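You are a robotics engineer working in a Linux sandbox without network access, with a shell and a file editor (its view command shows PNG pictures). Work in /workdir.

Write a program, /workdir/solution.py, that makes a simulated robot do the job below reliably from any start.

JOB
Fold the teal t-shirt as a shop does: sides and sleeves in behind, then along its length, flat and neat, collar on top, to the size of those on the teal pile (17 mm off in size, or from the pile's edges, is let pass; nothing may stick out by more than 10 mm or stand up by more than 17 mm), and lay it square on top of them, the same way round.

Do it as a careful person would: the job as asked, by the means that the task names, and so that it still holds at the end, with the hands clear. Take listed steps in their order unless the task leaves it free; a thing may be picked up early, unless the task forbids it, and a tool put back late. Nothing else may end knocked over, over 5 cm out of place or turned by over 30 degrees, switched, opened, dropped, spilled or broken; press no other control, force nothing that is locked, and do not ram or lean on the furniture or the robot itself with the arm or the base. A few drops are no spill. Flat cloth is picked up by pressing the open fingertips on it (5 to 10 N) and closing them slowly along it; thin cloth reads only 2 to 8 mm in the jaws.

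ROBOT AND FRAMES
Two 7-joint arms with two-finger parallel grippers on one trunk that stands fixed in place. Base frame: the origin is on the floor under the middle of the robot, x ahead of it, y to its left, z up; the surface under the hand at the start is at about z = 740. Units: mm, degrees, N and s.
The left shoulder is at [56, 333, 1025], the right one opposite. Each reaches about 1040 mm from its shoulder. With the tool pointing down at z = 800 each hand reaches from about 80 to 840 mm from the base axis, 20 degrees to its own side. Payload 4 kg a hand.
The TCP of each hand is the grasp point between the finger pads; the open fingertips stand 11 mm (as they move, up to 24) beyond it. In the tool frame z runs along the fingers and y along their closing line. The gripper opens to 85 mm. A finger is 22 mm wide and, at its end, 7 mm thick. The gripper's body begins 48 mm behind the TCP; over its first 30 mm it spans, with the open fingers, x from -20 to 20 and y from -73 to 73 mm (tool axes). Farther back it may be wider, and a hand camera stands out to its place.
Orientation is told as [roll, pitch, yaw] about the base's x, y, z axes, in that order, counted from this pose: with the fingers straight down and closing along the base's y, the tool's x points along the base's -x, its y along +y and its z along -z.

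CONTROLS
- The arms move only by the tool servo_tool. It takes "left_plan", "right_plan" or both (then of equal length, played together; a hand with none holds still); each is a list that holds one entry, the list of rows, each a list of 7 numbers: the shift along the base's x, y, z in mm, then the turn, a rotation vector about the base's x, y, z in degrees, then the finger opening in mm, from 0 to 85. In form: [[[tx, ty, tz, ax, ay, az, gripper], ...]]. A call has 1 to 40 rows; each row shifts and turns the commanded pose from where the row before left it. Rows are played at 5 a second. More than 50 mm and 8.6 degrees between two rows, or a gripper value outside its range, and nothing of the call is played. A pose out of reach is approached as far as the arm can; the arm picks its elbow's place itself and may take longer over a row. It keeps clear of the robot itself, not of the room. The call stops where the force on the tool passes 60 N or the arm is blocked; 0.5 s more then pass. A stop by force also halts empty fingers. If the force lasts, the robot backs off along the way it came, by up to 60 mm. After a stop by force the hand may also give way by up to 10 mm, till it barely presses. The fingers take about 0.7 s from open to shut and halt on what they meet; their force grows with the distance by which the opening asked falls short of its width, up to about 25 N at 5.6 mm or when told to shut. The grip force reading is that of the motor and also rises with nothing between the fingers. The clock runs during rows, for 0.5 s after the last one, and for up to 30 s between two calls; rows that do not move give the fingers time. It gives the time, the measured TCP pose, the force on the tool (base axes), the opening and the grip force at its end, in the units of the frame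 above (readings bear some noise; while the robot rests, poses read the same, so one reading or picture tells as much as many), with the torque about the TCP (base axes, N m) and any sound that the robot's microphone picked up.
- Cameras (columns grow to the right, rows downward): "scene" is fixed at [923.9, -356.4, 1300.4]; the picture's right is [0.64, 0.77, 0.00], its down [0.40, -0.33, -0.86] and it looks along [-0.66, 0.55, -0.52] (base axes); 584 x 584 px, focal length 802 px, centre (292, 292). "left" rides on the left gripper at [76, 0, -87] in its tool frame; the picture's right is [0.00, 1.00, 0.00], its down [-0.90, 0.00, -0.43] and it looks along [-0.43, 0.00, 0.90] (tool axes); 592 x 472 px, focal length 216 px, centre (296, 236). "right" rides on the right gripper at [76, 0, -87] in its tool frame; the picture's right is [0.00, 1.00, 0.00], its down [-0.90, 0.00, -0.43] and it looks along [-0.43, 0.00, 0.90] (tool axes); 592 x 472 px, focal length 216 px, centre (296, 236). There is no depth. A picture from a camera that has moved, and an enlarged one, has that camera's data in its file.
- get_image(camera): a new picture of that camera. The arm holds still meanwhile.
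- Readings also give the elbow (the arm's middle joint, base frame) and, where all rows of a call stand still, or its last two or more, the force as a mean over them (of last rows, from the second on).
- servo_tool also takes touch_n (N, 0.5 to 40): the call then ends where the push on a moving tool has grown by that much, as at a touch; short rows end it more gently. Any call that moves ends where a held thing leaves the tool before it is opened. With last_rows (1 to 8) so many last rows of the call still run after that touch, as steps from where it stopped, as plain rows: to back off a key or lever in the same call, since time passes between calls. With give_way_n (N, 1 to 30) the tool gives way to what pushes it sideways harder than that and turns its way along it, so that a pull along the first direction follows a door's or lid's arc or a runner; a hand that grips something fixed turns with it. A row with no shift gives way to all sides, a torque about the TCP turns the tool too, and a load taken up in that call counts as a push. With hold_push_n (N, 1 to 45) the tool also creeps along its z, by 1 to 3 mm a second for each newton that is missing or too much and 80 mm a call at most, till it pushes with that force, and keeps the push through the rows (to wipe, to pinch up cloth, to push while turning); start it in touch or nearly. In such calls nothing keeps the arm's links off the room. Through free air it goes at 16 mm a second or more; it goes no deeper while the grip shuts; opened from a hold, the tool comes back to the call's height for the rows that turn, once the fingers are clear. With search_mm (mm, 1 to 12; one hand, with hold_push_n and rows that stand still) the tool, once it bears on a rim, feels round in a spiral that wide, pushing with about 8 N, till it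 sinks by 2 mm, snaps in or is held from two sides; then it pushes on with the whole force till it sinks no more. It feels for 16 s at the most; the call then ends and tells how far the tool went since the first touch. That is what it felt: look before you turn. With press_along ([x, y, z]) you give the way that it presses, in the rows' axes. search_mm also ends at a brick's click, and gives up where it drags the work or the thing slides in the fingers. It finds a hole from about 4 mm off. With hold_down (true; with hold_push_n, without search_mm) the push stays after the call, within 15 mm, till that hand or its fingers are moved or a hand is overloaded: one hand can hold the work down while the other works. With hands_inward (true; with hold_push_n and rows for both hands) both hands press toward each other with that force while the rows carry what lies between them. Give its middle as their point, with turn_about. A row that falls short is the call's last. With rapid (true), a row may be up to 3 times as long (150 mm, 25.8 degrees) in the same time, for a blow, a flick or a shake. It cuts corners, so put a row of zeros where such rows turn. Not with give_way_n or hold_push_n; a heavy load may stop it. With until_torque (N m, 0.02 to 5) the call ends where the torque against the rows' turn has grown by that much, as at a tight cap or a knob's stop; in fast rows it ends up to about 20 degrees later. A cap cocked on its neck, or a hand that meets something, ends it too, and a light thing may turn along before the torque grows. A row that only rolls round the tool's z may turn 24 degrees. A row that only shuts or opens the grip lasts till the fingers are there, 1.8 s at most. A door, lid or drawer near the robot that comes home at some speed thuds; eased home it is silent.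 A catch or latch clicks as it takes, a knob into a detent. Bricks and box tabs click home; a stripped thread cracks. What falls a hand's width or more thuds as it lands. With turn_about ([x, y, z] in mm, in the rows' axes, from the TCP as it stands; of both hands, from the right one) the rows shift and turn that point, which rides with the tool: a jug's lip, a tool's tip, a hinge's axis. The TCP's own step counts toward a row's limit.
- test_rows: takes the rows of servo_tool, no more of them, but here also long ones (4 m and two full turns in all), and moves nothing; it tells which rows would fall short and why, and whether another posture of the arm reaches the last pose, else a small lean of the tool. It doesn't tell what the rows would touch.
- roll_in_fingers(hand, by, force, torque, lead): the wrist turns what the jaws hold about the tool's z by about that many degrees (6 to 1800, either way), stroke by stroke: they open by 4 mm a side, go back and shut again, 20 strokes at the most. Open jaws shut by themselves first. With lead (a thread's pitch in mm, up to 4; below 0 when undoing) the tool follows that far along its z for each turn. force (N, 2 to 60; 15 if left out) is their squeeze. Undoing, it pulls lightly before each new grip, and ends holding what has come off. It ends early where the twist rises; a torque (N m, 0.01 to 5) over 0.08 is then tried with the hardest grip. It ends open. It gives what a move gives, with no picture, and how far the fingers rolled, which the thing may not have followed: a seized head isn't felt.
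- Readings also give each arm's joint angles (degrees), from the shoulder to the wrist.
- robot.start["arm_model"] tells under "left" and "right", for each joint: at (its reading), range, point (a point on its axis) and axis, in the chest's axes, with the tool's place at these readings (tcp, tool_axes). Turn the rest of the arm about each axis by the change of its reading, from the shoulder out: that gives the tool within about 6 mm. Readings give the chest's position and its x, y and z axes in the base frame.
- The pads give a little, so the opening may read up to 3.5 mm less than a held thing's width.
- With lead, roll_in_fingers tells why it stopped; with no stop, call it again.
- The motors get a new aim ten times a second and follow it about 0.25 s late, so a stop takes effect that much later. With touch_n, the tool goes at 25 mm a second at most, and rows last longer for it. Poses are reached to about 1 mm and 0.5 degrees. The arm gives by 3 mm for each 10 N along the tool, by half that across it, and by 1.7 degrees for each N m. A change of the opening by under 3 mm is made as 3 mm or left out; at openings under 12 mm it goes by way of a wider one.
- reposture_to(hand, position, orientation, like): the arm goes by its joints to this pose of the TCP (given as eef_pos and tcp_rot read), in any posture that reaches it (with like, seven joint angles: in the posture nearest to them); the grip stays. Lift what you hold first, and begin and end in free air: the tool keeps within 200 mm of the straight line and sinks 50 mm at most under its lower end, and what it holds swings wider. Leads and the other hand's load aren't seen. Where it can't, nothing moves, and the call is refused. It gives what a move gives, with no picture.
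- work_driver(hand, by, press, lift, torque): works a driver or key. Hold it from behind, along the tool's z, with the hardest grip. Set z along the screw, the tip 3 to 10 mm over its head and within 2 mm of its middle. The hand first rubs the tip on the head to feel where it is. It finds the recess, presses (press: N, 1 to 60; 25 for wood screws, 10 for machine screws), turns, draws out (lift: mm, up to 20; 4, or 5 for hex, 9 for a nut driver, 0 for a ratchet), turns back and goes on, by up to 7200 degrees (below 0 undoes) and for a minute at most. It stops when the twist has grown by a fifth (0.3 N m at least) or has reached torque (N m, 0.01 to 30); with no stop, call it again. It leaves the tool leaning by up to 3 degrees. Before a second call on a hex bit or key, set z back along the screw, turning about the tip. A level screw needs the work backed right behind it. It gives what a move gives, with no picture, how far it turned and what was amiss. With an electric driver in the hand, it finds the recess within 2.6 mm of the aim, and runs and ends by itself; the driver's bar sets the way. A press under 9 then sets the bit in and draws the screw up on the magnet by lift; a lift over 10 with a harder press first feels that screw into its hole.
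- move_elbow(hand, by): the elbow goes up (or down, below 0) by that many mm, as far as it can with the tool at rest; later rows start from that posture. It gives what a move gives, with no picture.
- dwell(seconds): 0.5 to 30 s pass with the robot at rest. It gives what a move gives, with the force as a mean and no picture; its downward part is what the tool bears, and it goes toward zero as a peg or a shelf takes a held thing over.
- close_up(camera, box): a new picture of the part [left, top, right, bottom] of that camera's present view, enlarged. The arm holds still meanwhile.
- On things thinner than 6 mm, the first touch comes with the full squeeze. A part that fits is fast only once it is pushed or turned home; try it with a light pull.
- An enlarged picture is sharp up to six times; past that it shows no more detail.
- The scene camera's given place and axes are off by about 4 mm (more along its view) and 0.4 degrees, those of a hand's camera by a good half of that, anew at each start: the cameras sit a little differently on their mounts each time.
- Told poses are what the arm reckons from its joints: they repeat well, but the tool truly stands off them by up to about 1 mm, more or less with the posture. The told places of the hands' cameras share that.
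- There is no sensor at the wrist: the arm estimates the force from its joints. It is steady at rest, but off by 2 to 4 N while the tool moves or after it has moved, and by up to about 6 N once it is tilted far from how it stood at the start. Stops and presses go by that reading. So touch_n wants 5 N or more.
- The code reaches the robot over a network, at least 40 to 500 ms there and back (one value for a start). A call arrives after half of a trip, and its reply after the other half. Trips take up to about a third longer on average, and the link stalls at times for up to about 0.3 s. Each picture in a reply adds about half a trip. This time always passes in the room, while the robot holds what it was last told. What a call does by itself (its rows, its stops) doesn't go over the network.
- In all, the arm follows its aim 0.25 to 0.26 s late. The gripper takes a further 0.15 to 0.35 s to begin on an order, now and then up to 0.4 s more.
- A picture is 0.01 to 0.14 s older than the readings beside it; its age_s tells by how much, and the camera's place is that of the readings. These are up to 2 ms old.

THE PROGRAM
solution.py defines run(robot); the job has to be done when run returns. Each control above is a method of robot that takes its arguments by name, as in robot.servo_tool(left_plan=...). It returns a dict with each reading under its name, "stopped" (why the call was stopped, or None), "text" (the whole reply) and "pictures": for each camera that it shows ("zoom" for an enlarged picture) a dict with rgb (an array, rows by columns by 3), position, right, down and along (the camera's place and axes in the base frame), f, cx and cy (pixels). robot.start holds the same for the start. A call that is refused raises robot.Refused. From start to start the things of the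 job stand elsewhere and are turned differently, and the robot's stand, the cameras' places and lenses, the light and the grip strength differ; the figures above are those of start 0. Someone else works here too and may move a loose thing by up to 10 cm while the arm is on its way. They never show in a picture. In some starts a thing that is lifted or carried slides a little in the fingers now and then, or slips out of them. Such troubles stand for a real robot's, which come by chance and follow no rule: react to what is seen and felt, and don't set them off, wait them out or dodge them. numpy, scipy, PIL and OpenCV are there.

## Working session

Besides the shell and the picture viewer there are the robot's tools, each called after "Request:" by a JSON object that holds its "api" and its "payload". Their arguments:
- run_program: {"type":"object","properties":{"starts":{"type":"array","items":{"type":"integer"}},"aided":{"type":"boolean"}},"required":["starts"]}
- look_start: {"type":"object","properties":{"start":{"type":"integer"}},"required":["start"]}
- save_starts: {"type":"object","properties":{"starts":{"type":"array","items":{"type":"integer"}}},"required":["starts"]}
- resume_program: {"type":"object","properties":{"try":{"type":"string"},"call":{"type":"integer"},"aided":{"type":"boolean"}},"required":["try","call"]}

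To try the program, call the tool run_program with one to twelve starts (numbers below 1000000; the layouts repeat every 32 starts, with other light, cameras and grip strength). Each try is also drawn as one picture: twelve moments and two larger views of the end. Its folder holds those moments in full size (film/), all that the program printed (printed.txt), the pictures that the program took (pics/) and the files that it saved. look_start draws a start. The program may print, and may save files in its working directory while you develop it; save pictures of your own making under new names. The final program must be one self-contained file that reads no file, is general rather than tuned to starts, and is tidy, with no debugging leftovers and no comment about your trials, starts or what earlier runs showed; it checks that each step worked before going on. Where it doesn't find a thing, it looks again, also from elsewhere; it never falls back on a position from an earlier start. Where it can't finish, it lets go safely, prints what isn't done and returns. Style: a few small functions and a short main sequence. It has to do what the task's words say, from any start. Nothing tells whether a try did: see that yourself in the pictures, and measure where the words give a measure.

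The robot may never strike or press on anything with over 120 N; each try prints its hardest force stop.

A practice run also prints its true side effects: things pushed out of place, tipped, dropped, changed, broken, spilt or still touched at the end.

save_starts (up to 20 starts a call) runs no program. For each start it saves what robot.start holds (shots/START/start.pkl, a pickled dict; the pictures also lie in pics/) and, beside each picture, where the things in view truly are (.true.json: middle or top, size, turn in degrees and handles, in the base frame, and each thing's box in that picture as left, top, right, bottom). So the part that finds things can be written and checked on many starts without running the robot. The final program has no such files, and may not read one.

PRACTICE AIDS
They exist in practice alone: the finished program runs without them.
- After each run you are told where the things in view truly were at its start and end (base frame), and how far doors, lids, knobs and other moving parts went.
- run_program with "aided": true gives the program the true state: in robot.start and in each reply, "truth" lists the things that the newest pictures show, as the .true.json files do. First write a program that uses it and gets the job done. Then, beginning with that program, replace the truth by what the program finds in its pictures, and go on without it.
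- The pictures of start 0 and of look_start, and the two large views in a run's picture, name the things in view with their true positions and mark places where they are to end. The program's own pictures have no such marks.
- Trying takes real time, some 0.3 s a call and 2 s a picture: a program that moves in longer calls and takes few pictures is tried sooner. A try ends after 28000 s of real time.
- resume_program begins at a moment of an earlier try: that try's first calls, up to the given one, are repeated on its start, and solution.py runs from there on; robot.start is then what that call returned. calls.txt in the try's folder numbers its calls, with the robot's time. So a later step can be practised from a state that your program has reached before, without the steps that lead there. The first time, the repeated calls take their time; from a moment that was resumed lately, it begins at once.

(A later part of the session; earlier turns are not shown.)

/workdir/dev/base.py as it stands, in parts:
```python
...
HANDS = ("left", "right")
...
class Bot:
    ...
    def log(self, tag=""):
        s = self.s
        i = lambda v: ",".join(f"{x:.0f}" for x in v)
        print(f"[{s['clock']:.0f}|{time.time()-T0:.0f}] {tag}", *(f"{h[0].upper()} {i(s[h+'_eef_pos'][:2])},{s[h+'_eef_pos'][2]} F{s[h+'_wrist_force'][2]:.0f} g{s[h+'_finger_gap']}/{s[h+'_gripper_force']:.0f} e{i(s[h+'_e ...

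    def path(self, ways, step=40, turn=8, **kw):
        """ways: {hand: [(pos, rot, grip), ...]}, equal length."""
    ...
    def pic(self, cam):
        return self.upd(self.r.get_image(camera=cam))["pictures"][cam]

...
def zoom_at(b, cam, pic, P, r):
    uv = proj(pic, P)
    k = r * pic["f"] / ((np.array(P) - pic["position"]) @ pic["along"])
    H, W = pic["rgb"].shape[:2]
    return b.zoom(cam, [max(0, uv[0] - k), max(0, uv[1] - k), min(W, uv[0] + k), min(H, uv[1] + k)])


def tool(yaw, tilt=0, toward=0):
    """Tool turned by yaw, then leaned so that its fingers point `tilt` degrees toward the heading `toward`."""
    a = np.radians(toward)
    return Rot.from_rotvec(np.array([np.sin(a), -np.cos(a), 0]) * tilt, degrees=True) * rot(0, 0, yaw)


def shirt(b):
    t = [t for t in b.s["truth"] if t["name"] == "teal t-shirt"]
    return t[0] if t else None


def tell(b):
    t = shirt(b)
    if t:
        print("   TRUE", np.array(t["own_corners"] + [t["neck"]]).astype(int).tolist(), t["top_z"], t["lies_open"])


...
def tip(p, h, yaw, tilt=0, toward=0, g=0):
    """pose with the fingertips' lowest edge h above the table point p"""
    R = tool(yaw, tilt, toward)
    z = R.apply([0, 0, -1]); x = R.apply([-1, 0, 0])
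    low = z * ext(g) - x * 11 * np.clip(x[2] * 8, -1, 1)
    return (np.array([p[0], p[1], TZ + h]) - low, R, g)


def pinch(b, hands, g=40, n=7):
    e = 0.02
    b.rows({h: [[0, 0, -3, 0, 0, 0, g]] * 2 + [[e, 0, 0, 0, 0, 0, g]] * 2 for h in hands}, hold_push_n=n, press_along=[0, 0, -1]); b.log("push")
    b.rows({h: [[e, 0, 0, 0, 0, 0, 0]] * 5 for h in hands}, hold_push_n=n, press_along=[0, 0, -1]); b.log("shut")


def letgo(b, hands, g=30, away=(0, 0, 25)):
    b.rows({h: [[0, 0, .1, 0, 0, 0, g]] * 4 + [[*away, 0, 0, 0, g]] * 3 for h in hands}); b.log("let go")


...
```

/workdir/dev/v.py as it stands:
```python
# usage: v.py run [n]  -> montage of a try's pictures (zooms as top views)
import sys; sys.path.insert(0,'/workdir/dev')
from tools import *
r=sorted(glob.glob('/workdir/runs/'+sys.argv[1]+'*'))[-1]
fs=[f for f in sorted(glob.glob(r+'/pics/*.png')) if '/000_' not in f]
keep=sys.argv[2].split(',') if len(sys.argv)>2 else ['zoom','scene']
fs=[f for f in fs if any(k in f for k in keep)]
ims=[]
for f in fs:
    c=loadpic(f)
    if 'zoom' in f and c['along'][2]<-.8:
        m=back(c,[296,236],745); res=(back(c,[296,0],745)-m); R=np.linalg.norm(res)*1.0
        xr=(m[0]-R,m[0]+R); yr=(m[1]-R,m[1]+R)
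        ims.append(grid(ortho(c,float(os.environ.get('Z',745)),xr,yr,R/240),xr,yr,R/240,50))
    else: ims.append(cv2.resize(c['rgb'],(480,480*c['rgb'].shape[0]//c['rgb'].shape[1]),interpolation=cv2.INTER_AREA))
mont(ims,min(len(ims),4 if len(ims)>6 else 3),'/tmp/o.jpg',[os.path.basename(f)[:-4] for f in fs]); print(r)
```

View /tmp/o.jpg

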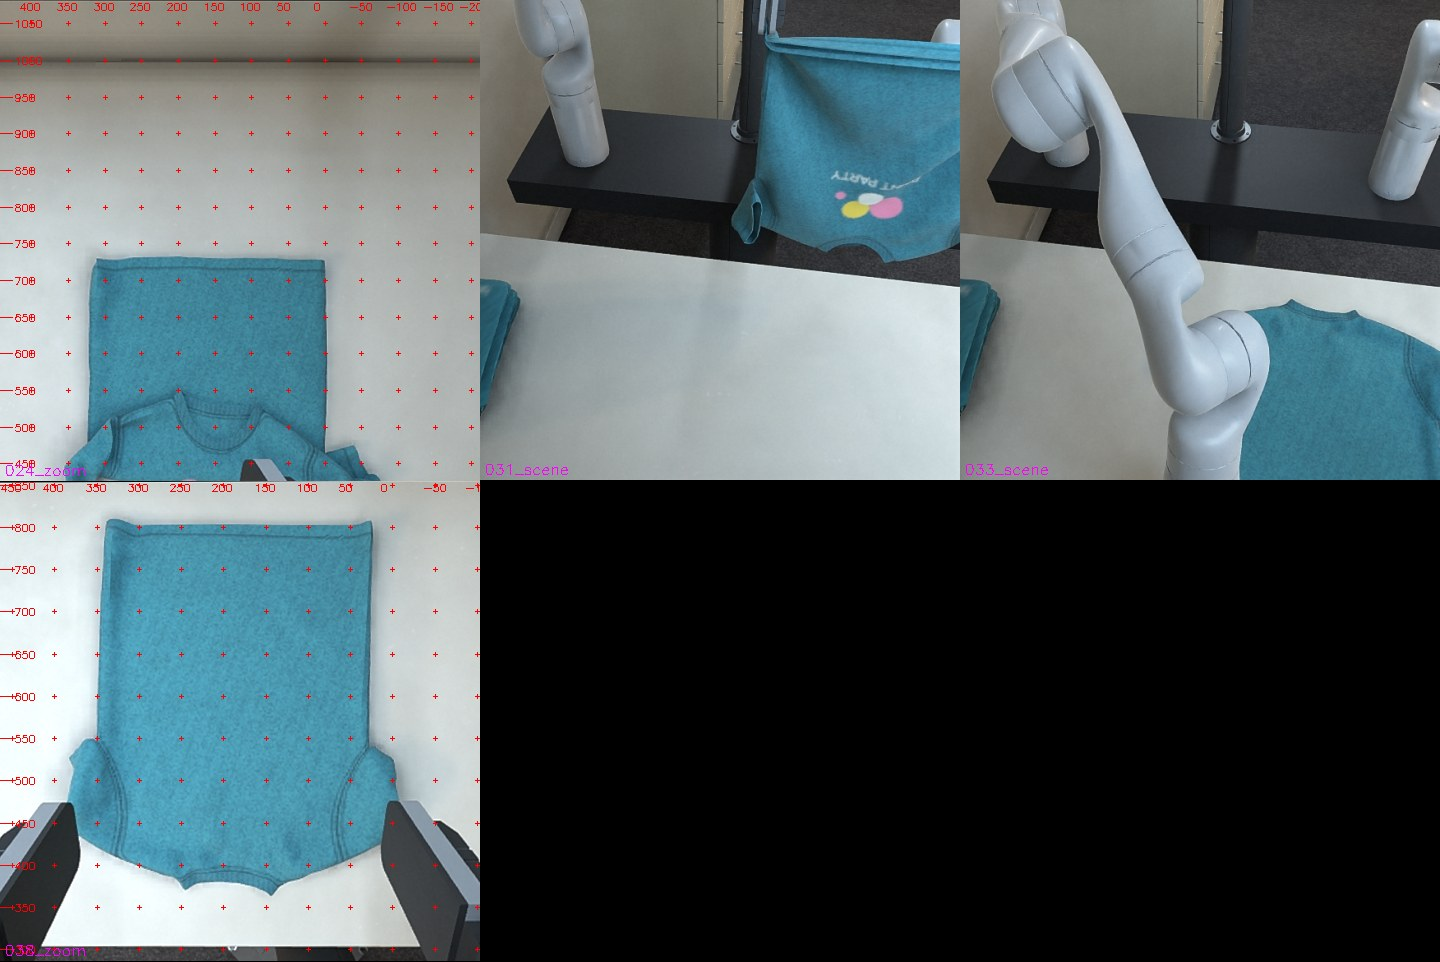

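```bash
cd /workdir; cat >> dev/base.py <<'E'


def back(c, uv, z):
    uv = np.asarray(uv, float)
    r = c["along"] + (uv[..., :1] - c["cx"]) / c["f"] * c["right"] + (uv[..., 1:] - c["cy"]) / c["f"] * c["down"]
    return (c["position"] + (z - c["position"][2]) / r[..., 2:] * r)[..., :2]


def outline(pic, near, z=745):
    c = cv2.GaussianBlur(pic["rgb"], (3, 3), 0).astype(float) + 2
    m = ((2 * c[..., 0] < .62 * (c[..., 1] + c[..., 2])) & (c[..., 1] > .75 * c[..., 2]) & (c[..., 1] > 30)).astype(np.uint8)
    m = cv2.morphologyEx(m, cv2.MORPH_OPEN, np.ones((3, 3)))
    cs = [back(pic, k[:, 0] + .5, z) for k in cv2.findContours(m, cv2.RETR_EXTERNAL, cv2.CHAIN_APPROX_NONE)[0] if cv2.contourArea(k) > 1500]
    return min(cs, key=lambda k: np.linalg.norm(k.mean(0) - near[:2]))


def look(b, x=560, y=150, z=1145, r=290, park=(480, -300, 1050), h="left"):
    o = "right" if h == "left" else "left"
    b.path({h: [([x, y, z], tool(180, 42), 85)], o: [(park, tool(180, 25), 85)]}); b.log("look")
    p = b.pic(h); tell(b)
    return outline(zoom_at(b, h, p, [x, y, 745], r), np.array([x, y]))
E
cat > dev/e5.py <<'E'


def frame(b):
    t = shirt(b)
    A, B, N = (np.array(v[:2]) for v in (*t["own_corners"][:2], t["neck"]))
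    o = (A + B) / 2
    u = (N - o) / np.linalg.norm(N - o)
    return o, u, np.array([u[1], -u[0]])


def run(robot):
    b = Bot(robot)
    b.pic("left")
    t = shirt(b)
    A = np.array(t["own_corners"][0][:2]) + [-14, -6]
    B = np.array(t["own_corners"][1][:2]) + [-14, 6]
    b.path({"left": [tip(A, 60, 180, 25, g=40), tip(A, 10, 180, 25, g=40)], "right": [tip(B, 60, 180, 25, g=40), tip(B, 10, 180, 25, g=40)]})
    pinch(b, HANDS)
    xc, W = 530, 138
    def both(x, y, a, z, tl, tr):
        d = np.array([-np.sin(np.radians(a)), np.cos(np.radians(a))]) * W
        return tip([x + d[0], y + d[1]], z, 180 + a, *tl), tip([x - d[0], y - d[1]], z, 180 + a, *tr)
    way = [both(660, 160, 0, 150, (25, 0), (25, 0)), both(530, 200, -30, 440, (35, -10), (35, 20)), both(xc, 330, -90, 450, (35, -10), (40, 65)),
           both(xc, 330, -90, 380, (30, -20), (35, 65)), both(xc, 220, -90, 220, (25, -40), (20, 65)), both(xc, -30, -90, 25, (25, -70), (0, 0)), both(xc, -50, -90, 8, (25, -70), (0, 0))]
    b.path({h: [w[i] for w in way] for i, h in enumerate(HANDS)}); b.log("laid")
    b.pic("scene")
    letgo(b, HANDS)
    C = look(b, xc, 160)
    o, u, v = frame(b)   # v points away from the robot
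    S, T = (C - o) @ u, (C - o) @ v
    ang = np.degrees(np.arctan2(v[1], v[0]))
    for sg in (1, -1):
        th = np.max(sg * T[abs(S - 25) < 8]); ts = np.max(sg * T[abs(S - 335) < 8])
        print("edge", th, ts)
        pts = {"right": (20, th - 12), "left": (335, ts - 12)}
        def P(h, k, z, tilt, g=0, more=0):
            s, t0 = pts[h]
            t1 = 2 * 94 - t0 + 6 - more
            return tip(o + u * s + v * sg * (t0 + (t1 - t0) * k), z * (1 if z < 20 or k == 0 else (t0 - 94) / 60), 180 + ang, tilt * sg, ang, g)
        t0, t1 = (0, 35) if sg > 0 else (-25, 10)
        b.path({h: [P(h, 0, 80, t0, 30), P(h, 0, 10, t0, 30)] for h in HANDS})
        pinch(b, HANDS, 30)
        b.path({h: [P(h, k, z, t0 + (t1 - t0) * k) for k, z in ((.12, 30), (.5, 55), (.85, 35), (1, 14))] for h in HANDS}, step=25); b.log("over")
        b.pic("scene")
        letgo(b, HANDS, 30, (*(-v * sg * 10), 10))
        look(b, xc, 160)
E
cat dev/base.py dev/e5.py > solution.py
```

```text
(no output)
```

Request:
{"api": "resume_program", "payload": {"try": "006_start9", "call": 18, "aided": true}}

```text
start 9: the program ran to its end; ended at 92 s after 28 calls; force stops 0; side effects: none; picture: runs/008_start9/film.png
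truly, at the start (base frame, mm): teal t-shirt middle [480.0, 50.0, 764.0], its own corners (two of the hem, then the upper outer ends) [[476.0, 80.0, 741.0], [462.0, 59.0, 741.0], [499.0, -1.0, 741.0], [401.0, 73.0, 747.0]], the middle of its top edge [541.0, 44.0, 750.0], 23% lying open; folded teal t-shirt middle [544.0, -399.0, 792.0], turned -85.0 degrees; folded teal t-shirt middle [551.0, -389.0, 771.0], turned -83.0 degrees; folded teal t-shirt middle [547.0, -398.0, 750.0], turned -86.0 degrees
truly, at the end (base frame, mm): teal t-shirt middle [506.0, 162.0, 746.0], its own corners (two of the hem, then the upper outer ends) [[532.0, -59.0, 758.0], [385.0, -56.0, 742.0], [393.0, 267.0, 742.0], [537.0, 261.0, 758.0]], the middle of its top edge [546.0, 358.0, 742.0], 67% lying open; folded teal t-shirt middle [544.0, -399.0, 792.0], turned -85.0 degrees; folded teal t-shirt middle [551.0, -389.0, 771.0], turned -83.0 degrees; folded teal t-shirt middle [547.0, -398.0, 750.0], turned -86.0 degrees
[42|12] push L 708,299,766.0 F7 g40.9/1 e383,311,1294 R 707,12,766.6 F5 g40.1/0 e402,-183,1222 
[45|26] shut L 708,296,767.2 F7 g3.6/23 e382,313,1295 R 707,15,768.1 F7 g2.5/22 e401,-182,1222 
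[53|78] laid L 663,-47,770.5 F6 g3.2/23 e405,218,1237 R 392,-53,767.9 F5 g2.5/23 e314,-212,1339 
[57|98] let go L 662,-46,843.4 F1 g30.4/0 e382,225,1275 R 392,-53,841.8 F1 g30.4/0 e274,-240,1376 
[60|102] look L 530,160,1144.3 F-2 g85.1/0 e67,330,1446 R 480,-301,1050.8 F0 g85.1/0 e72,-397,1440 
   TRUE [[688, -65, 743], [385, -56, 742], [393, 267, 742], [700, 269, 741], [541, 362, 742]] 765.0 0.92
edge 155.92167536225523 202.71704713496894
[65|118] push L 732,272,766.8 F7 g30.0/0 e440,263,1192 R 681,-41,765.8 F8 g30.8/1 e454,-246,1148 
[72|173] shut L 733,271,767.7 F7 g4.0/22 e440,262,1192 R 681,-41,766.6 F8 g4.4/5 e454,-247,1148 
[75|202] over L 538,276,777.4 F2 g4.0/23 e335,310,1343 R 581,-41,775.8 F3 g4.4/4 e337,-178,1303 
[77|221] let go L 507,276,806.6 F-1 g30.0/0 e298,309,1371 R 550,-41,805.8 F0 g30.4/0 e311,-186,1330 
[81|226] look L 529,160,1144.5 F-1 g85.1/0 e10,168,1410 R 480,-300,1049.9 F0 g85.1/0 e73,-406,1439 
   TRUE [[532, -59, 758], [385, -56, 742], [393, 267, 742], [537, 261, 758], [546, 358, 742]] 780.0 0.67
edge 154.6715875538343 187.04242632094642
[84|232] push L 396,255,898.1 F-0 g29.6/0 e84,257,1439 R 404,-68,863.4 F3 g30.0/0 e267,-268,1386  left hand out of reach, approached as far as the arm can: row 1 (row 1: joint 4 at its end (1 is at the shoulder); short by 2.0 mm and 0.0 degrees)
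[86|233] shut L 396,255,898.1 F-0 g0.0/19 e84,257,1439 R 404,-68,862.2 F3 g0.0/19 e268,-267,1385  left hand out of reach, approached as far as the arm can: row 1 (row 1: joint 4 at its end (1 is at the shoulder); short by 0.0 mm and 0.0 degrees)
[87|236] over L 396,255,898.1 F0 g0.0/18 e84,257,1439 R 404,-61,844.2 F2 g0.0/18 e283,-254,1373  left hand out of reach, approached as far as the arm can: row 1 (row 1: joint 4 at its end (1 is at the shoulder); short by 24.0 mm and 2.0 degrees)
[89|240] let go L 426,254,929.1 F-2 g30.0/0 e78,277,1442 R 434,-62,874.5 F2 g30.0/0 e278,-278,1381 
[92|243] look L 530,161,1144.9 F-2 g84.7/0 e26,246,1436 R 480,-300,1049.9 F1 g85.1/0 e70,-394,1441 
   TRUE [[532, -59, 758], [385, -56, 742], [393, 267, 742], [537, 261, 758], [546, 358, 742]] 780.0 0.67
```

```bash
cd /workdir; python3 dev/v.py 008
```

```text
/workdir/runs/008_start9
```

View /tmp/o.jpg

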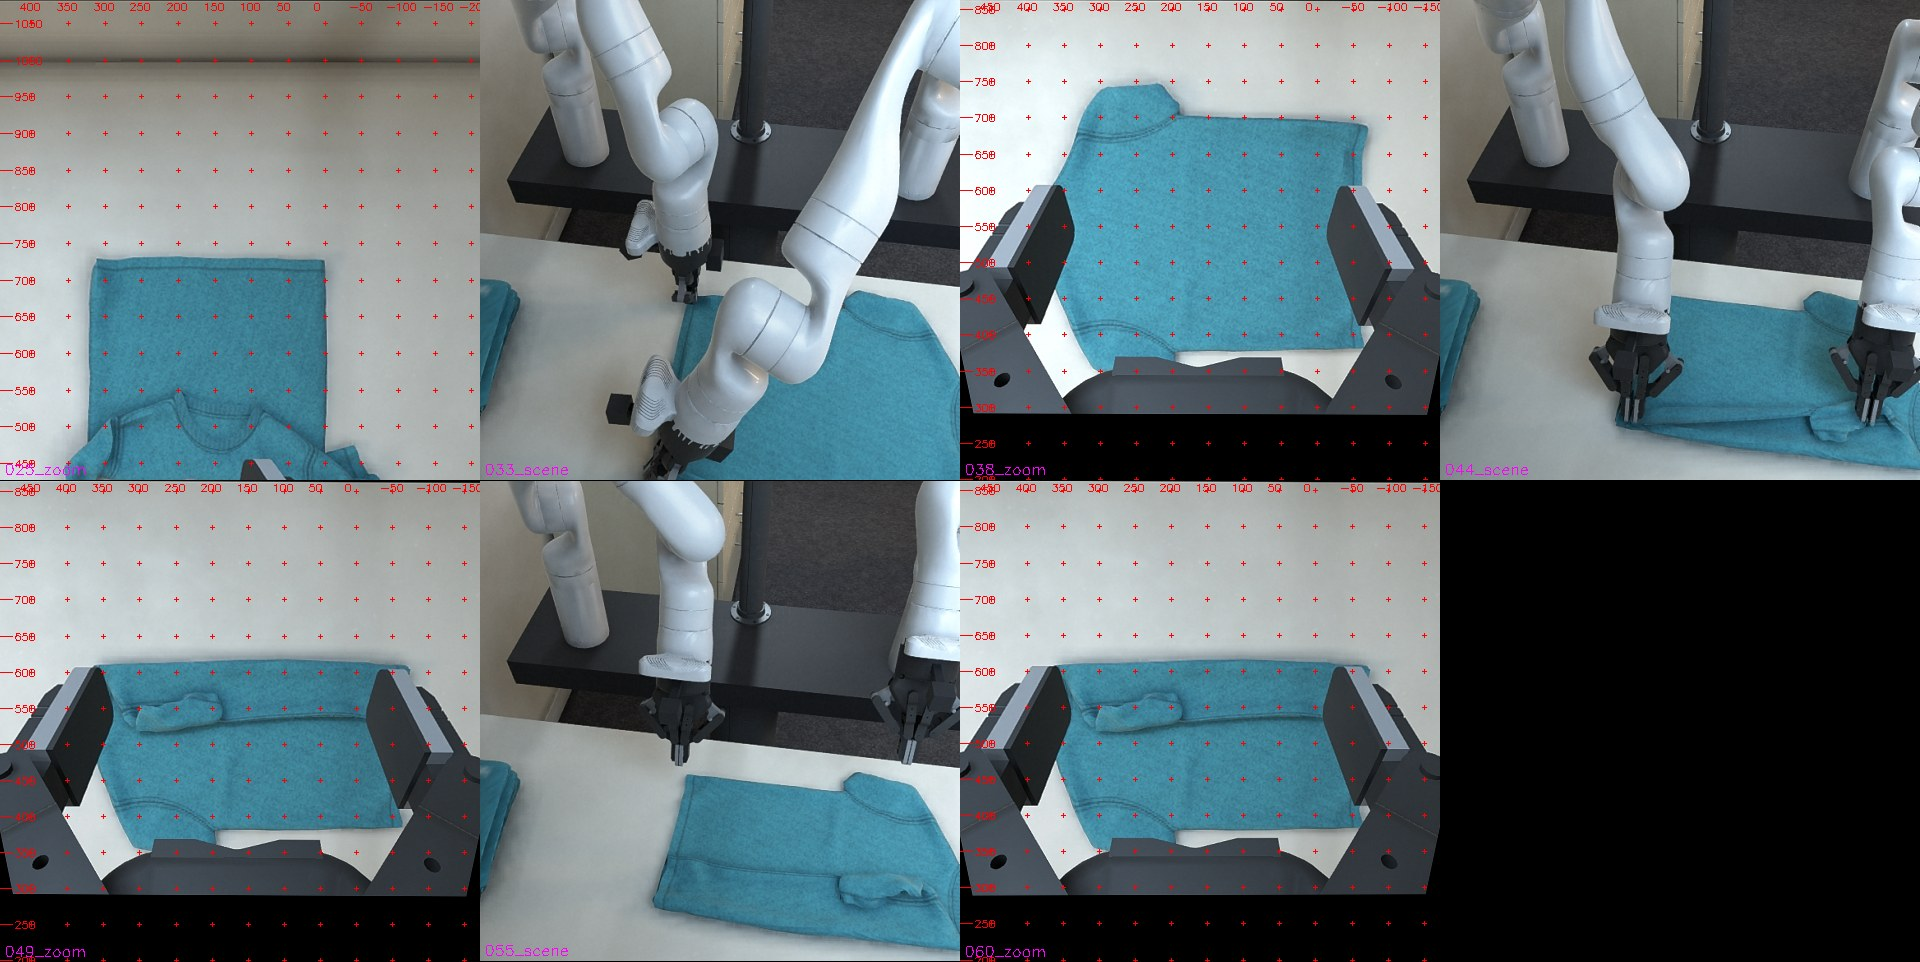

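```bash
cd /workdir; cat > dev/lib.py <<'E'
import time
import numpy as np
import cv2
from scipy.spatial.transform import Rotation as Rot

HANDS = ("left", "right")
SHOULDER = {"left": np.array([58., 333, 1025]), "right": np.array([58., -333, 1025])}
UPPER_ARM, FOREARM, HAND = 421., 314., 309.
TZ = 740.0
T0 = time.time()


def unit(deg):
    return np.array([np.cos(np.radians(deg)), np.sin(np.radians(deg))])


def heading(v):
    return float(np.degrees(np.arctan2(v[1], v[0])))


def wrap(deg):
    return (deg + 180) % 360 - 180


def turn(cam, lean):
    """Tool with its camera toward the heading cam, its fingers leaned by the vector lean (degrees)."""
    return Rot.from_rotvec([lean[1], -lean[0], 0], degrees=True) * Rot.from_euler("z", cam + 180, degrees=True)


def tcp(pose):
    """pose: x, y, height of the lowest fingertip edge over the table, cam, lean x, lean y, opening."""
    R = turn(pose[3], pose[4:6])
    x, y, z = R.apply([[-1, 0, 0], [0, 1, 0], [0, 0, -1]])
    length = np.interp(pose[6], [20, 40, 60, 85], [24.2, 22.5, 18.7, 10.7])
    drop = -z[2] * length + 11 * abs(x[2]) + (pose[6] / 2 + 7) * abs(y[2])
    edge = z * length - x * 11 * np.clip(x[2] * 4, -1, 1)
    return np.array([pose[0] - edge[0], pose[1] - edge[1], TZ + pose[2] + drop]), R


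def strain(h, pose):
    """How far (mm) the pose lies outside the arm's comfortable range."""
    p, R = tcp(pose)
    z = R.apply([0, 0, -1])
    w = p - HAND * z - SHOULDER[h]
    d = np.linalg.norm(w)
    if not 290 < d < 705:
        return max(d - 705, 290 - d) + 1
    along = (UPPER_ARM ** 2 - FOREARM ** 2 + d * d) / (2 * d)
    up = np.array([0, 0, 1]) - w * w[2] / d / d
    elbow = w * along / d + up / np.linalg.norm(up) * np.sqrt(UPPER_ARM ** 2 - along ** 2)
    return max(0, np.degrees(np.arccos((w - elbow) @ z / FOREARM)) - 106)


def pose(h, p, z, cam, g=0, tilt=0, free=False):
    """The pose nearest to the wished tilt that the arm reaches; unless free, both fingertips stay level."""
    if free:
        out = unit(heading(np.array(p) - SHOULDER[h][:2]))
        leans = [tilt * unit(cam) + out * k for k in range(0, 75, 3)]
    else:
        leans = [unit(cam) * t for t in sorted(range(-24, 55, 3), key=lambda t: abs(t - tilt))]
    best = None
    for l in leans:
        q = np.array([p[0], p[1], z, cam, l[0], l[1], g], float)
        s = strain(h, q)
        if best is None or s < best[0]:
            best = (s, q)
        if s == 0:
            break
    return best[1]


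class Bot:
    def __init__(self, robot):
        self.r = robot
        self.s = dict(robot.start)
        self.out = open("log.txt", "w")
        self.grip = {h: (85 if self.s[h + "_finger_gap"] > 60 else 30 if self.s[h + "_finger_gap"] > 20 else 0) for h in HANDS}

    def upd(self, rep):
        self.s.update(rep)
        return rep

    def say(self, *a):
        print(*a, file=self.out, flush=True)

    def log(self, tag=""):
        s = self.s
        i = lambda v: ",".join(f"{x:.0f}" for x in v)
        self.say(f"[{s['clock']:.0f}|{time.time()-T0:.0f}] {tag}", *(f"{h[0].upper()} {i(self.here(h)[:3])} F{i(s[h+'_wrist_force'])} g{s[h+'_finger_gap']}/{s[h+'_gripper_force']:.0f} e{i(s[h+'_elbow'][1:])} j{s[h+'_joint angles'][6]:.0f}" for h in HANDS), "STOP " + str(s["stopped"])[:70] if s["stopped"] else "", *[l[:170] for l in s["text"].split("\n") if "reach" in l or "sound" in l or "clear" in l])

    def here(self, h):
        R = Rot.from_euler("xyz", self.s[h + "_tcp_rot"], degrees=True)
        z = R.apply([0, 0, -1])
        lean = unit(heading(z)) * np.degrees(np.arccos(np.clip(-z[2], -1, 1)))
        cam = heading((turn(-180, lean).inv() * R).apply([-1, 0, 0]))
        mid = heading(np.array(self.s[h + "_eef_pos"]) - SHOULDER[h]) + self.s[h + "_joint angles"][6] * -1
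        q = np.array([0, 0, 0, mid + wrap(cam - mid), *lean, self.grip[h]])
        q[:3] = self.s[h + "_eef_pos"] - tcp(q)[0]
        return q

    def move(self, step=45, **ways):
        kw = {k: ways.pop(k) for k in list(ways) if k not in HANDS}
        cur = {h: self.here(h) for h in ways}
        rows = {h: [] for h in ways}
        for k in range(max(map(len, ways.values()))):
            goal = {h: ways[h][min(k, len(ways[h]) - 1)] for h in ways}
            n = max(1, *(int(np.ceil(max(np.linalg.norm(tcp(goal[h])[0] - tcp(cur[h])[0]) / step, np.linalg.norm((goal[h] - cur[h])[3:6]) / 7.8))) for h in ways))
            while True:
                part = {}
                for h in ways:
                    P = [tcp(cur[h] + (goal[h] - cur[h]) * i / n) for i in range(n + 1)]
                    part[h] = np.array([[*(q[0] - p[0]), *(q[1] * p[1].inv()).as_rotvec(degrees=True), goal[h][6]] for p, q in zip(P, P[1:])])
                if all(np.linalg.norm(r[:, :3], axis=1).max() < 49.5 and np.linalg.norm(r[:, 3:6], axis=1).max() < 8.5 for r in part.values()):
                    break
                n += 1
            for h in ways:
                rows[h] += part[h].tolist()
            cur = goal
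        for i in range(0, len(rows[h]), 40):
            rep = self.play({h: rows[h][i:i + 40] for h in rows}, **kw)
            if rep["stopped"]:
                break
        return rep

    def play(self, rows, **kw):
        for h in rows:
            self.grip[h] = rows[h][-1][6]
        return self.upd(self.r.servo_tool(**{h + "_plan": [np.array(rows[h], float).tolist()] for h in rows}, **kw))

    def pic(self, cam):
        return self.upd(self.r.get_image(camera=cam))["pictures"][cam]

    def zoom(self, h, p, r, z=0):
        pic = self.pic(h)
        uv = proj(pic, [[p[0] + a * r, p[1] + c * r, TZ + z] for a in (-1, 1) for c in (-1, 1)])
        box = np.clip([uv.min(0), uv.max(0)], 0, pic["rgb"].shape[1::-1]).astype(int)
        return self.upd(self.r.close_up(camera=h, box=box.ravel().tolist()))["pictures"]["zoom"]

    def pinch(self, hands, n=7):
        e = 0.02
        self.play({h: [[0, 0, -3, 0, 0, 0, self.grip[h]]] * 2 + [[e, 0, 0, 0, 0, 0, self.grip[h]]] * 2 for h in hands}, hold_push_n=n, press_along=[0, 0, -1]); self.log("push")
        self.play({h: [[e, 0, 0, 0, 0, 0, 0]] * 5 for h in hands}, hold_push_n=n, press_along=[0, 0, -1]); self.log("shut")

    def over(self, h, p, height=520):
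        """pose from which the camera looks down on p"""
        cam = heading(np.array(p) - SHOULDER[h][:2]) * 0
        return pose(h, np.array(p) - unit(cam) * 70, height - 120, cam, 85, 9)


def proj(c, P):
    d = np.asarray(P, float) - c["position"]
    z = d @ c["along"]
    return np.stack([c["cx"] + c["f"] * (d @ c["right"]) / z, c["cy"] + c["f"] * (d @ c["down"]) / z], -1)


def back(c, uv, z):
    uv = np.asarray(uv, float)
    r = c["along"] + (uv[..., :1] - c["cx"]) / c["f"] * c["right"] + (uv[..., 1:] - c["cy"]) / c["f"] * c["down"]
    return (c["position"] + (z - c["position"][2]) / r[..., 2:] * r)[..., :2]


def outline(pic, near, z=745):
    c = cv2.GaussianBlur(pic["rgb"], (3, 3), 0).astype(float) + 2
    m = ((2 * c[..., 0] < .62 * (c[..., 1] + c[..., 2])) & (c[..., 1] > .75 * c[..., 2]) & (c[..., 1] > 30)).astype(np.uint8)
    m = cv2.morphologyEx(m, cv2.MORPH_OPEN, np.ones((3, 3)))
    cs = [back(pic, k[:, 0] + .5, z) for k in cv2.findContours(m, cv2.RETR_EXTERNAL, cv2.CHAIN_APPROX_NONE)[0] if cv2.contourArea(k) > 1500]
    return min(cs, key=lambda k: np.linalg.norm(k.mean(0) - near[:2]))


def shirt(b):
    t = [t for t in b.s["truth"] if t["name"] == "teal t-shirt"]
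    return t[0] if t else None


def tell(b):
    t = shirt(b) if "truth" in b.s else None
    if t:
        b.say("   TRUE", np.array(t["own_corners"] + [t["neck"]]).astype(int).tolist(), t["top_z"], t["lies_open"], {k: v for k, v in t.items() if k not in ("own_corners", "neck", "top_z", "lies_open", "box", "name", "centre")})


def heap_frame(b):
    t = shirt(b)
    P = np.array(t["own_corners"] + [t["neck"], t["centre"]])[:, :2] @ [1, 1j]
    Q = np.array([[476, 80], [462, 59], [499, -1], [401, 73], [541, 44], [480, 50]]) @ [1, 1j]
    k = np.sum((P - P.mean()) * np.conj(Q - Q.mean())); k /= abs(k)
    def f(x, y):
        w = (x + 1j * y - Q.mean()) * k + P.mean()
        return np.array([w.real, w.imag])
    return f, np.degrees(np.angle(k))
E
cat > dev/e6.py <<'E'


def run(robot):
    b = Bot(robot)
    T = robot.start["truth"]
    heap = np.array([t for t in T if t["name"] == "teal t-shirt"][0]["centre"][:2])
    pile = np.array([t for t in T if t["name"] != "teal t-shirt"][0]["centre"][:2])
    b.log("start"); b.say(b.here("left"), b.here("right"), b.s["left_joint angles"], b.s["right_joint angles"])
    L, R = b.here("left"), b.here("right")
    L[2] = R[2] = 370; L[0] = R[0] = 420
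    b.move(left=[L], right=[R]); b.log("survey")
    b.pic("left"); b.pic("right")
    b.move(left=[b.over("left", heap, 420)], right=[b.over("right", pile, 460)]); b.log("over")
    b.say(b.here("left"), b.here("right"), b.s["left_joint angles"], b.s["right_joint angles"])
    b.zoom("left", heap, 170, 20); b.zoom("right", pile, 180, 60)
E
python3 - <<'E'
import pickle,sys,os
os.chdir('/tmp')
exec(open('/workdir/dev/lib.py').read())
class R: pass
for s in (0,3,5,27):
    r=R(); r.start=pickle.load(open(f'/workdir/shots/{s}/start.pkl','rb'))
    b=Bot(r); print(b.here('left').round(1),b.here('right').round(1),r.start['left_joint angles'][6],r.start['right_joint angles'][6])
E
```

```text
[ 4.430e+02  3.147e+02  3.102e+02 -1.800e+02  2.000e-01  0.000e+00
  8.500e+01] [ 4.364e+02 -1.447e+02  3.032e+02 -1.800e+02  1.000e-01  1.000e-01
  8.500e+01] 142.3 141.7
[ 450.6  -89.7  326.9 -180.     0.     0.    85. ] [ 420.6 -454.6  331.1  180.     0.     0.    85. ] 125.8 -141.3
[ 3.760e+02 -2.600e+00  3.046e+02 -1.800e+02 -1.000e-01  1.000e-01
  8.500e+01] [ 4.792e+02 -4.045e+02  3.072e+02  1.800e+02  1.000e-01  0.000e+00
  8.500e+01] 134.6 -152.2
[468.4 416.8 258.3 179.9   0.    0.   85. ] [ 376.4  -10.8  251.4 -180.     0.     0.    85. ] -150.2 134.3
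```

```bash
cd /workdir; sed -i 's/self.s\[h + "_joint angles"\]\[6\] \* -1/self.s[h + "_joint angles"][6] * (-1 if h == "left" else 1)/' dev/lib.py; cat dev/lib.py dev/e6.py > solution.py
```

```text
(no output)
```

Request:
{"api": "run_program", "payload": {"starts": [0,3,4,5,12,13,15,17,18,19,26,27], "aided": true}}

```text
start 0: the program ran to its end; ended at 7 s after 8 calls; force stops 0; side effects: none; picture: runs/009_start0/film.png
truly, at the start (base frame, mm): teal t-shirt middle [637.0, 127.0, 764.0], its own corners (two of the hem, then the upper outer ends) [[630.0, 157.0, 741.0], [618.0, 135.0, 741.0], [659.0, 77.0, 741.0], [557.0, 145.0, 747.0]], the middle of its top edge [698.0, 126.0, 750.0], 23% lying open; folded teal t-shirt middle [614.0, -264.0, 792.0], turned -116.0 degrees; folded teal t-shirt middle [619.0, -258.0, 771.0], turned -115.0 degrees; folded teal t-shirt middle [611.0, -261.0, 750.0], turned -118.0 degrees
truly, at the end (base frame, mm): teal t-shirt middle [637.0, 127.0, 764.0], its own corners (two of the hem, then the upper outer ends) [[630.0, 157.0, 741.0], [618.0, 135.0, 741.0], [659.0, 77.0, 741.0], [557.0, 145.0, 747.0]], the middle of its top edge [698.0, 126.0, 750.0], 23% lying open; folded teal t-shirt middle [614.0, -264.0, 792.0], turned -116.0 degrees; folded teal t-shirt middle [619.0, -258.0, 771.0], turned -115.0 degrees; folded teal t-shirt middle [611.0, -261.0, 750.0], turned -118.0 degrees

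start 3: the program ran to its end; ended at 6 s after 8 calls; force stops 0; side effects: none; picture: runs/009_start3/film.png
truly, at the start (base frame, mm): teal t-shirt middle [541.0, -419.0, 764.0], its own corners (two of the hem, then the upper outer ends) [[564.0, -399.0, 741.0], [539.0, -399.0, 741.0], [509.0, -463.0, 741.0], [517.0, -341.0, 747.0]], the middle of its top edge [570.0, -473.0, 750.0], 23% lying open; folded teal t-shirt middle [285.0, -692.0, 792.0], turned -166.0 degrees; folded teal t-shirt middle [292.0, -692.0, 771.0], turned -165.0 degrees; folded teal t-shirt middle [284.0, -688.0, 750.0], turned -168.0 degrees
truly, at the end (base frame, mm): teal t-shirt middle [541.0, -419.0, 764.0], its own corners (two of the hem, then the upper outer ends) [[564.0, -399.0, 741.0], [539.0, -399.0, 741.0], [509.0, -463.0, 741.0], [517.0, -341.0, 747.0]], the middle of its top edge [570.0, -473.0, 750.0], 23% lying open; folded teal t-shirt middle [285.0, -692.0, 792.0], turned -166.0 degrees; folded teal t-shirt middle [292.0, -692.0, 771.0], turned -165.0 degrees; folded teal t-shirt middle [284.0, -688.0, 750.0], turned -168.0 degrees

start 4: the program ran to its end; ended at 7 s after 8 calls; force stops 0; side effects: none; picture: runs/009_start4/film.png
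truly, at the start (base frame, mm): teal t-shirt middle [407.0, 77.0, 764.0], its own corners (two of the hem, then the upper outer ends) [[395.0, 106.0, 741.0], [386.0, 82.0, 741.0], [436.0, 32.0, 741.0], [324.0, 82.0, 747.0]], the middle of its top edge [467.0, 86.0, 750.0], 24% lying open; folded teal t-shirt middle [464.0, -221.0, 792.0], turned -67.0 degrees; folded teal t-shirt middle [467.0, -219.0, 771.0], turned -65.0 degrees; folded teal t-shirt middle [465.0, -224.0, 750.0], turned -68.0 degrees
truly, at the end (base frame, mm): teal t-shirt middle [407.0, 77.0, 764.0], its own corners (two of the hem, then the upper outer ends) [[395.0, 106.0, 741.0], [386.0, 82.0, 741.0], [436.0, 32.0, 741.0], [324.0, 82.0, 747.0]], the middle of its top edge [467.0, 86.0, 750.0], 24% lying open; folded teal t-shirt middle [464.0, -221.0, 792.0], turned -67.0 degrees; folded teal t-shirt middle [467.0, -219.0, 771.0], turned -65.0 degrees; folded teal t-shirt middle [465.0, -224.0, 750.0], turned -68.0 degrees

start 5: the program ran to its end; ended at 9 s after 8 calls; force stops 0; side effects: none; picture: runs/009_start5/film.png
truly, at the start (base frame, mm): teal t-shirt middle [527.0, -171.0, 764.0], its own corners (two of the hem, then the upper outer ends) [[512.0, -144.0, 741.0], [506.0, -168.0, 741.0], [561.0, -213.0, 741.0], [444.0, -176.0, 747.0]], the middle of its top edge [585.0, -155.0, 750.0], 23% lying open; folded teal t-shirt middle [552.0, -578.0, 792.0], turned -70.0 degrees; folded teal t-shirt middle [555.0, -573.0, 771.0], turned -69.0 degrees; folded teal t-shirt middle [553.0, -579.0, 750.0], turned -71.0 degrees
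truly, at the end (base frame, mm): teal t-shirt middle [527.0, -171.0, 764.0], its own corners (two of the hem, then the upper outer ends) [[512.0, -144.0, 741.0], [506.0, -168.0, 741.0], [561.0, -213.0, 741.0], [444.0, -176.0, 747.0]], the middle of its top edge [585.0, -155.0, 750.0], 23% lying open; folded teal t-shirt middle [552.0, -578.0, 792.0], turned -70.0 degrees; folded teal t-shirt middle [555.0, -573.0, 771.0], turned -69.0 degrees; folded teal t-shirt middle [553.0, -579.0, 750.0], turned -71.0 degrees

start 12: the program ran to its end; ended at 9 s after 8 calls; force stops 0; side effects: none; picture: runs/009_start12/film.png
truly, at the start (base frame, mm): teal t-shirt middle [501.0, -271.0, 764.0], its own corners (two of the hem, then the upper outer ends) [[498.0, -241.0, 741.0], [483.0, -261.0, 741.0], [517.0, -323.0, 741.0], [423.0, -244.0, 747.0]], the middle of its top edge [561.0, -280.0, 750.0], 24% lying open; folded teal t-shirt middle [561.0, -654.0, 792.0], turned -59.0 degrees; folded teal t-shirt middle [562.0, -651.0, 771.0], turned -58.0 degrees; folded teal t-shirt middle [561.0, -660.0, 750.0], turned -61.0 degrees
truly, at the end (base frame, mm): teal t-shirt middle [501.0, -271.0, 764.0], its own corners (two of the hem, then the upper outer ends) [[498.0, -241.0, 741.0], [483.0, -261.0, 741.0], [517.0, -323.0, 741.0], [423.0, -244.0, 747.0]], the middle of its top edge [561.0, -280.0, 750.0], 24% lying open; folded teal t-shirt middle [561.0, -654.0, 792.0], turned -59.0 degrees; folded teal t-shirt middle [562.0, -651.0, 771.0], turned -58.0 degrees; folded teal t-shirt middle [561.0, -660.0, 750.0], turned -61.0 degrees

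start 13: the program ran to its end; ended at 9 s after 8 calls; force stops 0; side effects: none; picture: runs/009_start13/film.png
truly, at the start (base frame, mm): teal t-shirt middle [537.0, -34.0, 764.0], its own corners (two of the hem, then the upper outer ends) [[531.0, -4.0, 741.0], [518.0, -26.0, 741.0], [559.0, -84.0, 741.0], [457.0, -15.0, 747.0]], the middle of its top edge [598.0, -36.0, 750.0], 23% lying open; folded teal t-shirt middle [498.0, -289.0, 792.0], turned -89.0 degrees; folded teal t-shirt middle [505.0, -283.0, 771.0], turned -88.0 degrees; folded teal t-shirt middle [498.0, -291.0, 750.0], turned -91.0 degrees
truly, at the end (base frame, mm): teal t-shirt middle [537.0, -34.0, 764.0], its own corners (two of the hem, then the upper outer ends) [[531.0, -4.0, 741.0], [518.0, -26.0, 741.0], [559.0, -84.0, 741.0], [457.0, -15.0, 747.0]], the middle of its top edge [598.0, -36.0, 750.0], 23% lying open; folded teal t-shirt middle [498.0, -289.0, 792.0], turned -89.0 degrees; folded teal t-shirt middle [505.0, -283.0, 771.0], turned -88.0 degrees; folded teal t-shirt middle [498.0, -291.0, 750.0], turned -91.0 degrees

start 15: the program ran to its end; ended at 10 s after 8 calls; force stops 0; side effects: none; picture: runs/009_start15/film.png
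truly, at the start (base frame, mm): teal t-shirt middle [556.0, 79.0, 764.0], its own corners (two of the hem, then the upper outer ends) [[561.0, 109.0, 741.0], [541.0, 93.0, 741.0], [557.0, 24.0, 741.0], [488.0, 126.0, 747.0]], the middle of its top edge [611.0, 54.0, 750.0], 23% lying open; folded teal t-shirt middle [575.0, -151.0, 792.0], turned -104.0 degrees; folded teal t-shirt middle [581.0, -153.0, 771.0], turned -103.0 degrees; folded teal t-shirt middle [574.0, -156.0, 750.0], turned -106.0 degrees
truly, at the end (base frame, mm): teal t-shirt middle [556.0, 79.0, 764.0], its own corners (two of the hem, then the upper outer ends) [[561.0, 109.0, 741.0], [541.0, 93.0, 741.0], [557.0, 24.0, 741.0], [488.0, 126.0, 747.0]], the middle of its top edge [611.0, 54.0, 750.0], 23% lying open; folded teal t-shirt middle [575.0, -151.0, 792.0], turned -104.0 degrees; folded teal t-shirt middle [581.0, -153.0, 771.0], turned -103.0 degrees; folded teal t-shirt middle [574.0, -156.0, 750.0], turned -106.0 degrees

start 17: the program ran to its end; ended at 10 s after 8 calls; force stops 0; side effects: none; picture: runs/009_start17/film.png
truly, at the start (base frame, mm): teal t-shirt middle [422.0, -47.0, 764.0], its own corners (two of the hem, then the upper outer ends) [[421.0, -16.0, 741.0], [405.0, -36.0, 741.0], [436.0, -99.0, 741.0], [346.0, -16.0, 747.0]], the middle of its top edge [482.0, -58.0, 750.0], 23% lying open; folded teal t-shirt middle [388.0, -338.0, 792.0], turned -100.0 degrees; folded teal t-shirt middle [394.0, -341.0, 771.0], turned -98.0 degrees; folded teal t-shirt middle [387.0, -346.0, 750.0], turned -101.0 degrees
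truly, at the end (base frame, mm): teal t-shirt middle [422.0, -47.0, 764.0], its own corners (two of the hem, then the upper outer ends) [[421.0, -16.0, 741.0], [405.0, -36.0, 741.0], [436.0, -99.0, 741.0], [346.0, -16.0, 747.0]], the middle of its top edge [482.0, -58.0, 750.0], 23% lying open; folded teal t-shirt middle [388.0, -338.0, 792.0], turned -100.0 degrees; folded teal t-shirt middle [394.0, -341.0, 771.0], turned -98.0 degrees; folded teal t-shirt middle [387.0, -346.0, 750.0], turned -101.0 degrees

start 18: the program ran to its end; ended at 7 s after 8 calls; force stops 0; side effects: none; picture: runs/009_start18/film.png
truly, at the start (base frame, mm): teal t-shirt middle [573.0, -210.0, 764.0], its own corners (two of the hem, then the upper outer ends) [[561.0, -181.0, 741.0], [552.0, -205.0, 741.0], [603.0, -255.0, 741.0], [490.0, -205.0, 747.0]], the middle of its top edge [633.0, -201.0, 750.0], 23% lying open; folded teal t-shirt middle [635.0, -624.0, 792.0], turned -89.0 degrees; folded teal t-shirt middle [642.0, -617.0, 771.0], turned -88.0 degrees; folded teal t-shirt middle [635.0, -626.0, 750.0], turned -90.0 degrees
truly, at the end (base frame, mm): teal t-shirt middle [573.0, -210.0, 764.0], its own corners (two of the hem, then the upper outer ends) [[561.0, -181.0, 741.0], [552.0, -205.0, 741.0], [603.0, -255.0, 741.0], [490.0, -205.0, 747.0]], the middle of its top edge [633.0, -201.0, 750.0], 23% lying open; folded teal t-shirt middle [635.0, -624.0, 792.0], turned -89.0 degrees; folded teal t-shirt middle [642.0, -617.0, 771.0], turned -88.0 degrees; folded teal t-shirt middle [635.0, -626.0, 750.0], turned -90.0 degrees

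start 19: the program ran to its end; ended at 8 s after 8 calls; force stops 0; side effects: none; picture: runs/009_start19/film.png
truly, at the start (base frame, mm): teal t-shirt middle [655.0, 86.0, 764.0], its own corners (two of the hem, then the upper outer ends) [[660.0, 116.0, 741.0], [640.0, 100.0, 741.0], [656.0, 31.0, 741.0], [588.0, 133.0, 747.0]], the middle of its top edge [710.0, 61.0, 750.0], 23% lying open; folded teal t-shirt middle [683.0, -206.0, 792.0], turned -77.0 degrees; folded teal t-shirt middle [689.0, -196.0, 771.0], turned -76.0 degrees; folded teal t-shirt middle [685.0, -203.0, 750.0], turned -79.0 degrees
truly, at the end (base frame, mm): teal t-shirt middle [655.0, 86.0, 764.0], its own corners (two of the hem, then the upper outer ends) [[660.0, 116.0, 741.0], [640.0, 100.0, 741.0], [656.0, 31.0, 741.0], [588.0, 133.0, 747.0]], the middle of its top edge [710.0, 61.0, 750.0], 23% lying open; folded teal t-shirt middle [683.0, -206.0, 792.0], turned -77.0 degrees; folded teal t-shirt middle [689.0, -196.0, 771.0], turned -76.0 degrees; folded teal t-shirt middle [685.0, -203.0, 750.0], turned -79.0 degrees

start 26: the program ran to its end; ended at 8 s after 8 calls; force stops 0; side effects: none; picture: runs/009_start26/film.png
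truly, at the start (base frame, mm): teal t-shirt middle [626.0, 41.0, 764.0], its own corners (two of the hem, then the upper outer ends) [[629.0, 71.0, 741.0], [610.0, 54.0, 741.0], [631.0, -13.0, 741.0], [555.0, 83.0, 747.0]], the middle of its top edge [683.0, 20.0, 750.0], 24% lying open; folded teal t-shirt middle [719.0, -265.0, 792.0], turned -67.0 degrees; folded teal t-shirt middle [722.0, -262.0, 771.0], turned -66.0 degrees; folded teal t-shirt middle [720.0, -268.0, 750.0], turned -69.0 degrees
truly, at the end (base frame, mm): teal t-shirt middle [626.0, 41.0, 764.0], its own corners (two of the hem, then the upper outer ends) [[629.0, 71.0, 741.0], [610.0, 54.0, 741.0], [631.0, -13.0, 741.0], [555.0, 83.0, 747.0]], the middle of its top edge [683.0, 20.0, 750.0], 24% lying open; folded teal t-shirt middle [719.0, -265.0, 792.0], turned -67.0 degrees; folded teal t-shirt middle [722.0, -262.0, 771.0], turned -66.0 degrees; folded teal t-shirt middle [720.0, -268.0, 750.0], turned -69.0 degrees

start 27: the program ran to its end; ended at 8 s after 8 calls; force stops 0; side effects: none; picture: runs/009_start27/film.png
truly, at the start (base frame, mm): teal t-shirt middle [472.0, 214.0, 764.0], its own corners (two of the hem, then the upper outer ends) [[460.0, 243.0, 741.0], [451.0, 219.0, 741.0], [501.0, 169.0, 741.0], [389.0, 219.0, 747.0]], the middle of its top edge [532.0, 223.0, 750.0], 23% lying open; folded teal t-shirt middle [483.0, -152.0, 792.0], turned -91.0 degrees; folded teal t-shirt middle [490.0, -147.0, 771.0], turned -90.0 degrees; folded teal t-shirt middle [483.0, -155.0, 750.0], turned -93.0 degrees
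truly, at the end (base frame, mm): teal t-shirt middle [472.0, 214.0, 764.0], its own corners (two of the hem, then the upper outer ends) [[460.0, 243.0, 741.0], [451.0, 219.0, 741.0], [501.0, 169.0, 741.0], [389.0, 219.0, 747.0]], the middle of its top edge [532.0, 223.0, 750.0], 23% lying open; folded teal t-shirt middle [483.0, -152.0, 792.0], turned -91.0 degrees; folded teal t-shirt middle [490.0, -147.0, 771.0], turned -90.0 degrees; folded teal t-shirt middle [483.0, -155.0, 750.0], turned -93.0 degrees
```

```bash
cd /workdir; ls runs/009_start0; for s in 0 3 18 19 27; do tail -n 3 runs/009_start$s/log.txt | cut -c1-250; done; grep -l -e STOP -e reach runs/009*/log.txt
```

```text
calls.txt
film
film.png
log.txt
pics
printed.txt
solution.py
[5.66966447e+02 1.27518675e+02 3.00093683e+02 8.04581099e-03
 9.19999063e+00 1.00431009e-01 8.50000000e+01] [ 5.44330269e+02 -2.64654779e+02  3.39041678e+02 -2.92217628e-01
  8.90039464e+00  5.38018734e-02  8.50000000e+01] [6.9, 30.4, -29.9, 69.2, 20.2, 76.6, -35.8] [5.4, 18.6, -4.0, 76.3, 2.7, 76.4, -9.9]
[ 4.48638173e+02 -2.74820307e+02  3.29694499e+02 -7.85372088e+01
  3.05725124e+01 -4.24402822e-01  8.50000000e+01] [ 2.96996976e+02 -5.97364845e+02  3.51522392e+02 -7.18242844e+01
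  5.37509423e+00 -2.69246038e-02  8.50000000e+01] [69.6, 61.0, 7.2, 1.7, 22.1, 103.3, 19.6] [5.8, 4.3, 64.0, 93.3, -8.5, 82.0, -12.9]
[ 5.02080661e+02 -2.10627435e+02  2.99221250e+02  7.62688340e-02
  2.67001124e+01 -5.71127754e-02  8.50000000e+01] [ 5.64766439e+02 -6.24237350e+02  3.40008449e+02 -1.60916342e-02
  9.19996250e+00 -2.00862017e-01  8.50000000e+01] [73.5, 49.7, 42.8, 40.7, -12.0, 78.9, -47.7] [-28.7, 33.5, 8.6, 52.5, -9.9, 86.7, 35.5]
[5.85066482e+02 8.65817315e+01 3.00078949e+02 2.00000000e-01
 9.19994395e+00 3.21139930e-02 8.50000000e+01] [ 6.13875472e+02 -2.05781325e+02  3.39725642e+02  7.87017267e-03
  8.99999083e+00  1.00412420e-01  8.50000000e+01] [175.2, -46.5, 108.0, 63.3, 51.4, 90.9, -53.7] [12.8, 30.2, -1.3, 58.1, 2.8, 83.0, -14.0]
[ 4.02412053e+02  2.13781325e+02  2.99377760e+02 -8.13364858e-03
  9.29999052e+00 -1.00440459e-01  8.50000000e+01] [ 4.12030077e+02 -1.52209826e+02  3.39841678e+02 -1.07782372e-01
  8.89980214e+00 -1.15936534e-01  8.50000000e+01] [42.8, 1.9, 22.8, 104.5, 2.5, 65.0, -20.9] [51.3, 6.1, 24.4, 92.7, 1.7, 73.9, -27.6]
runs/009_start3/log.txt
```

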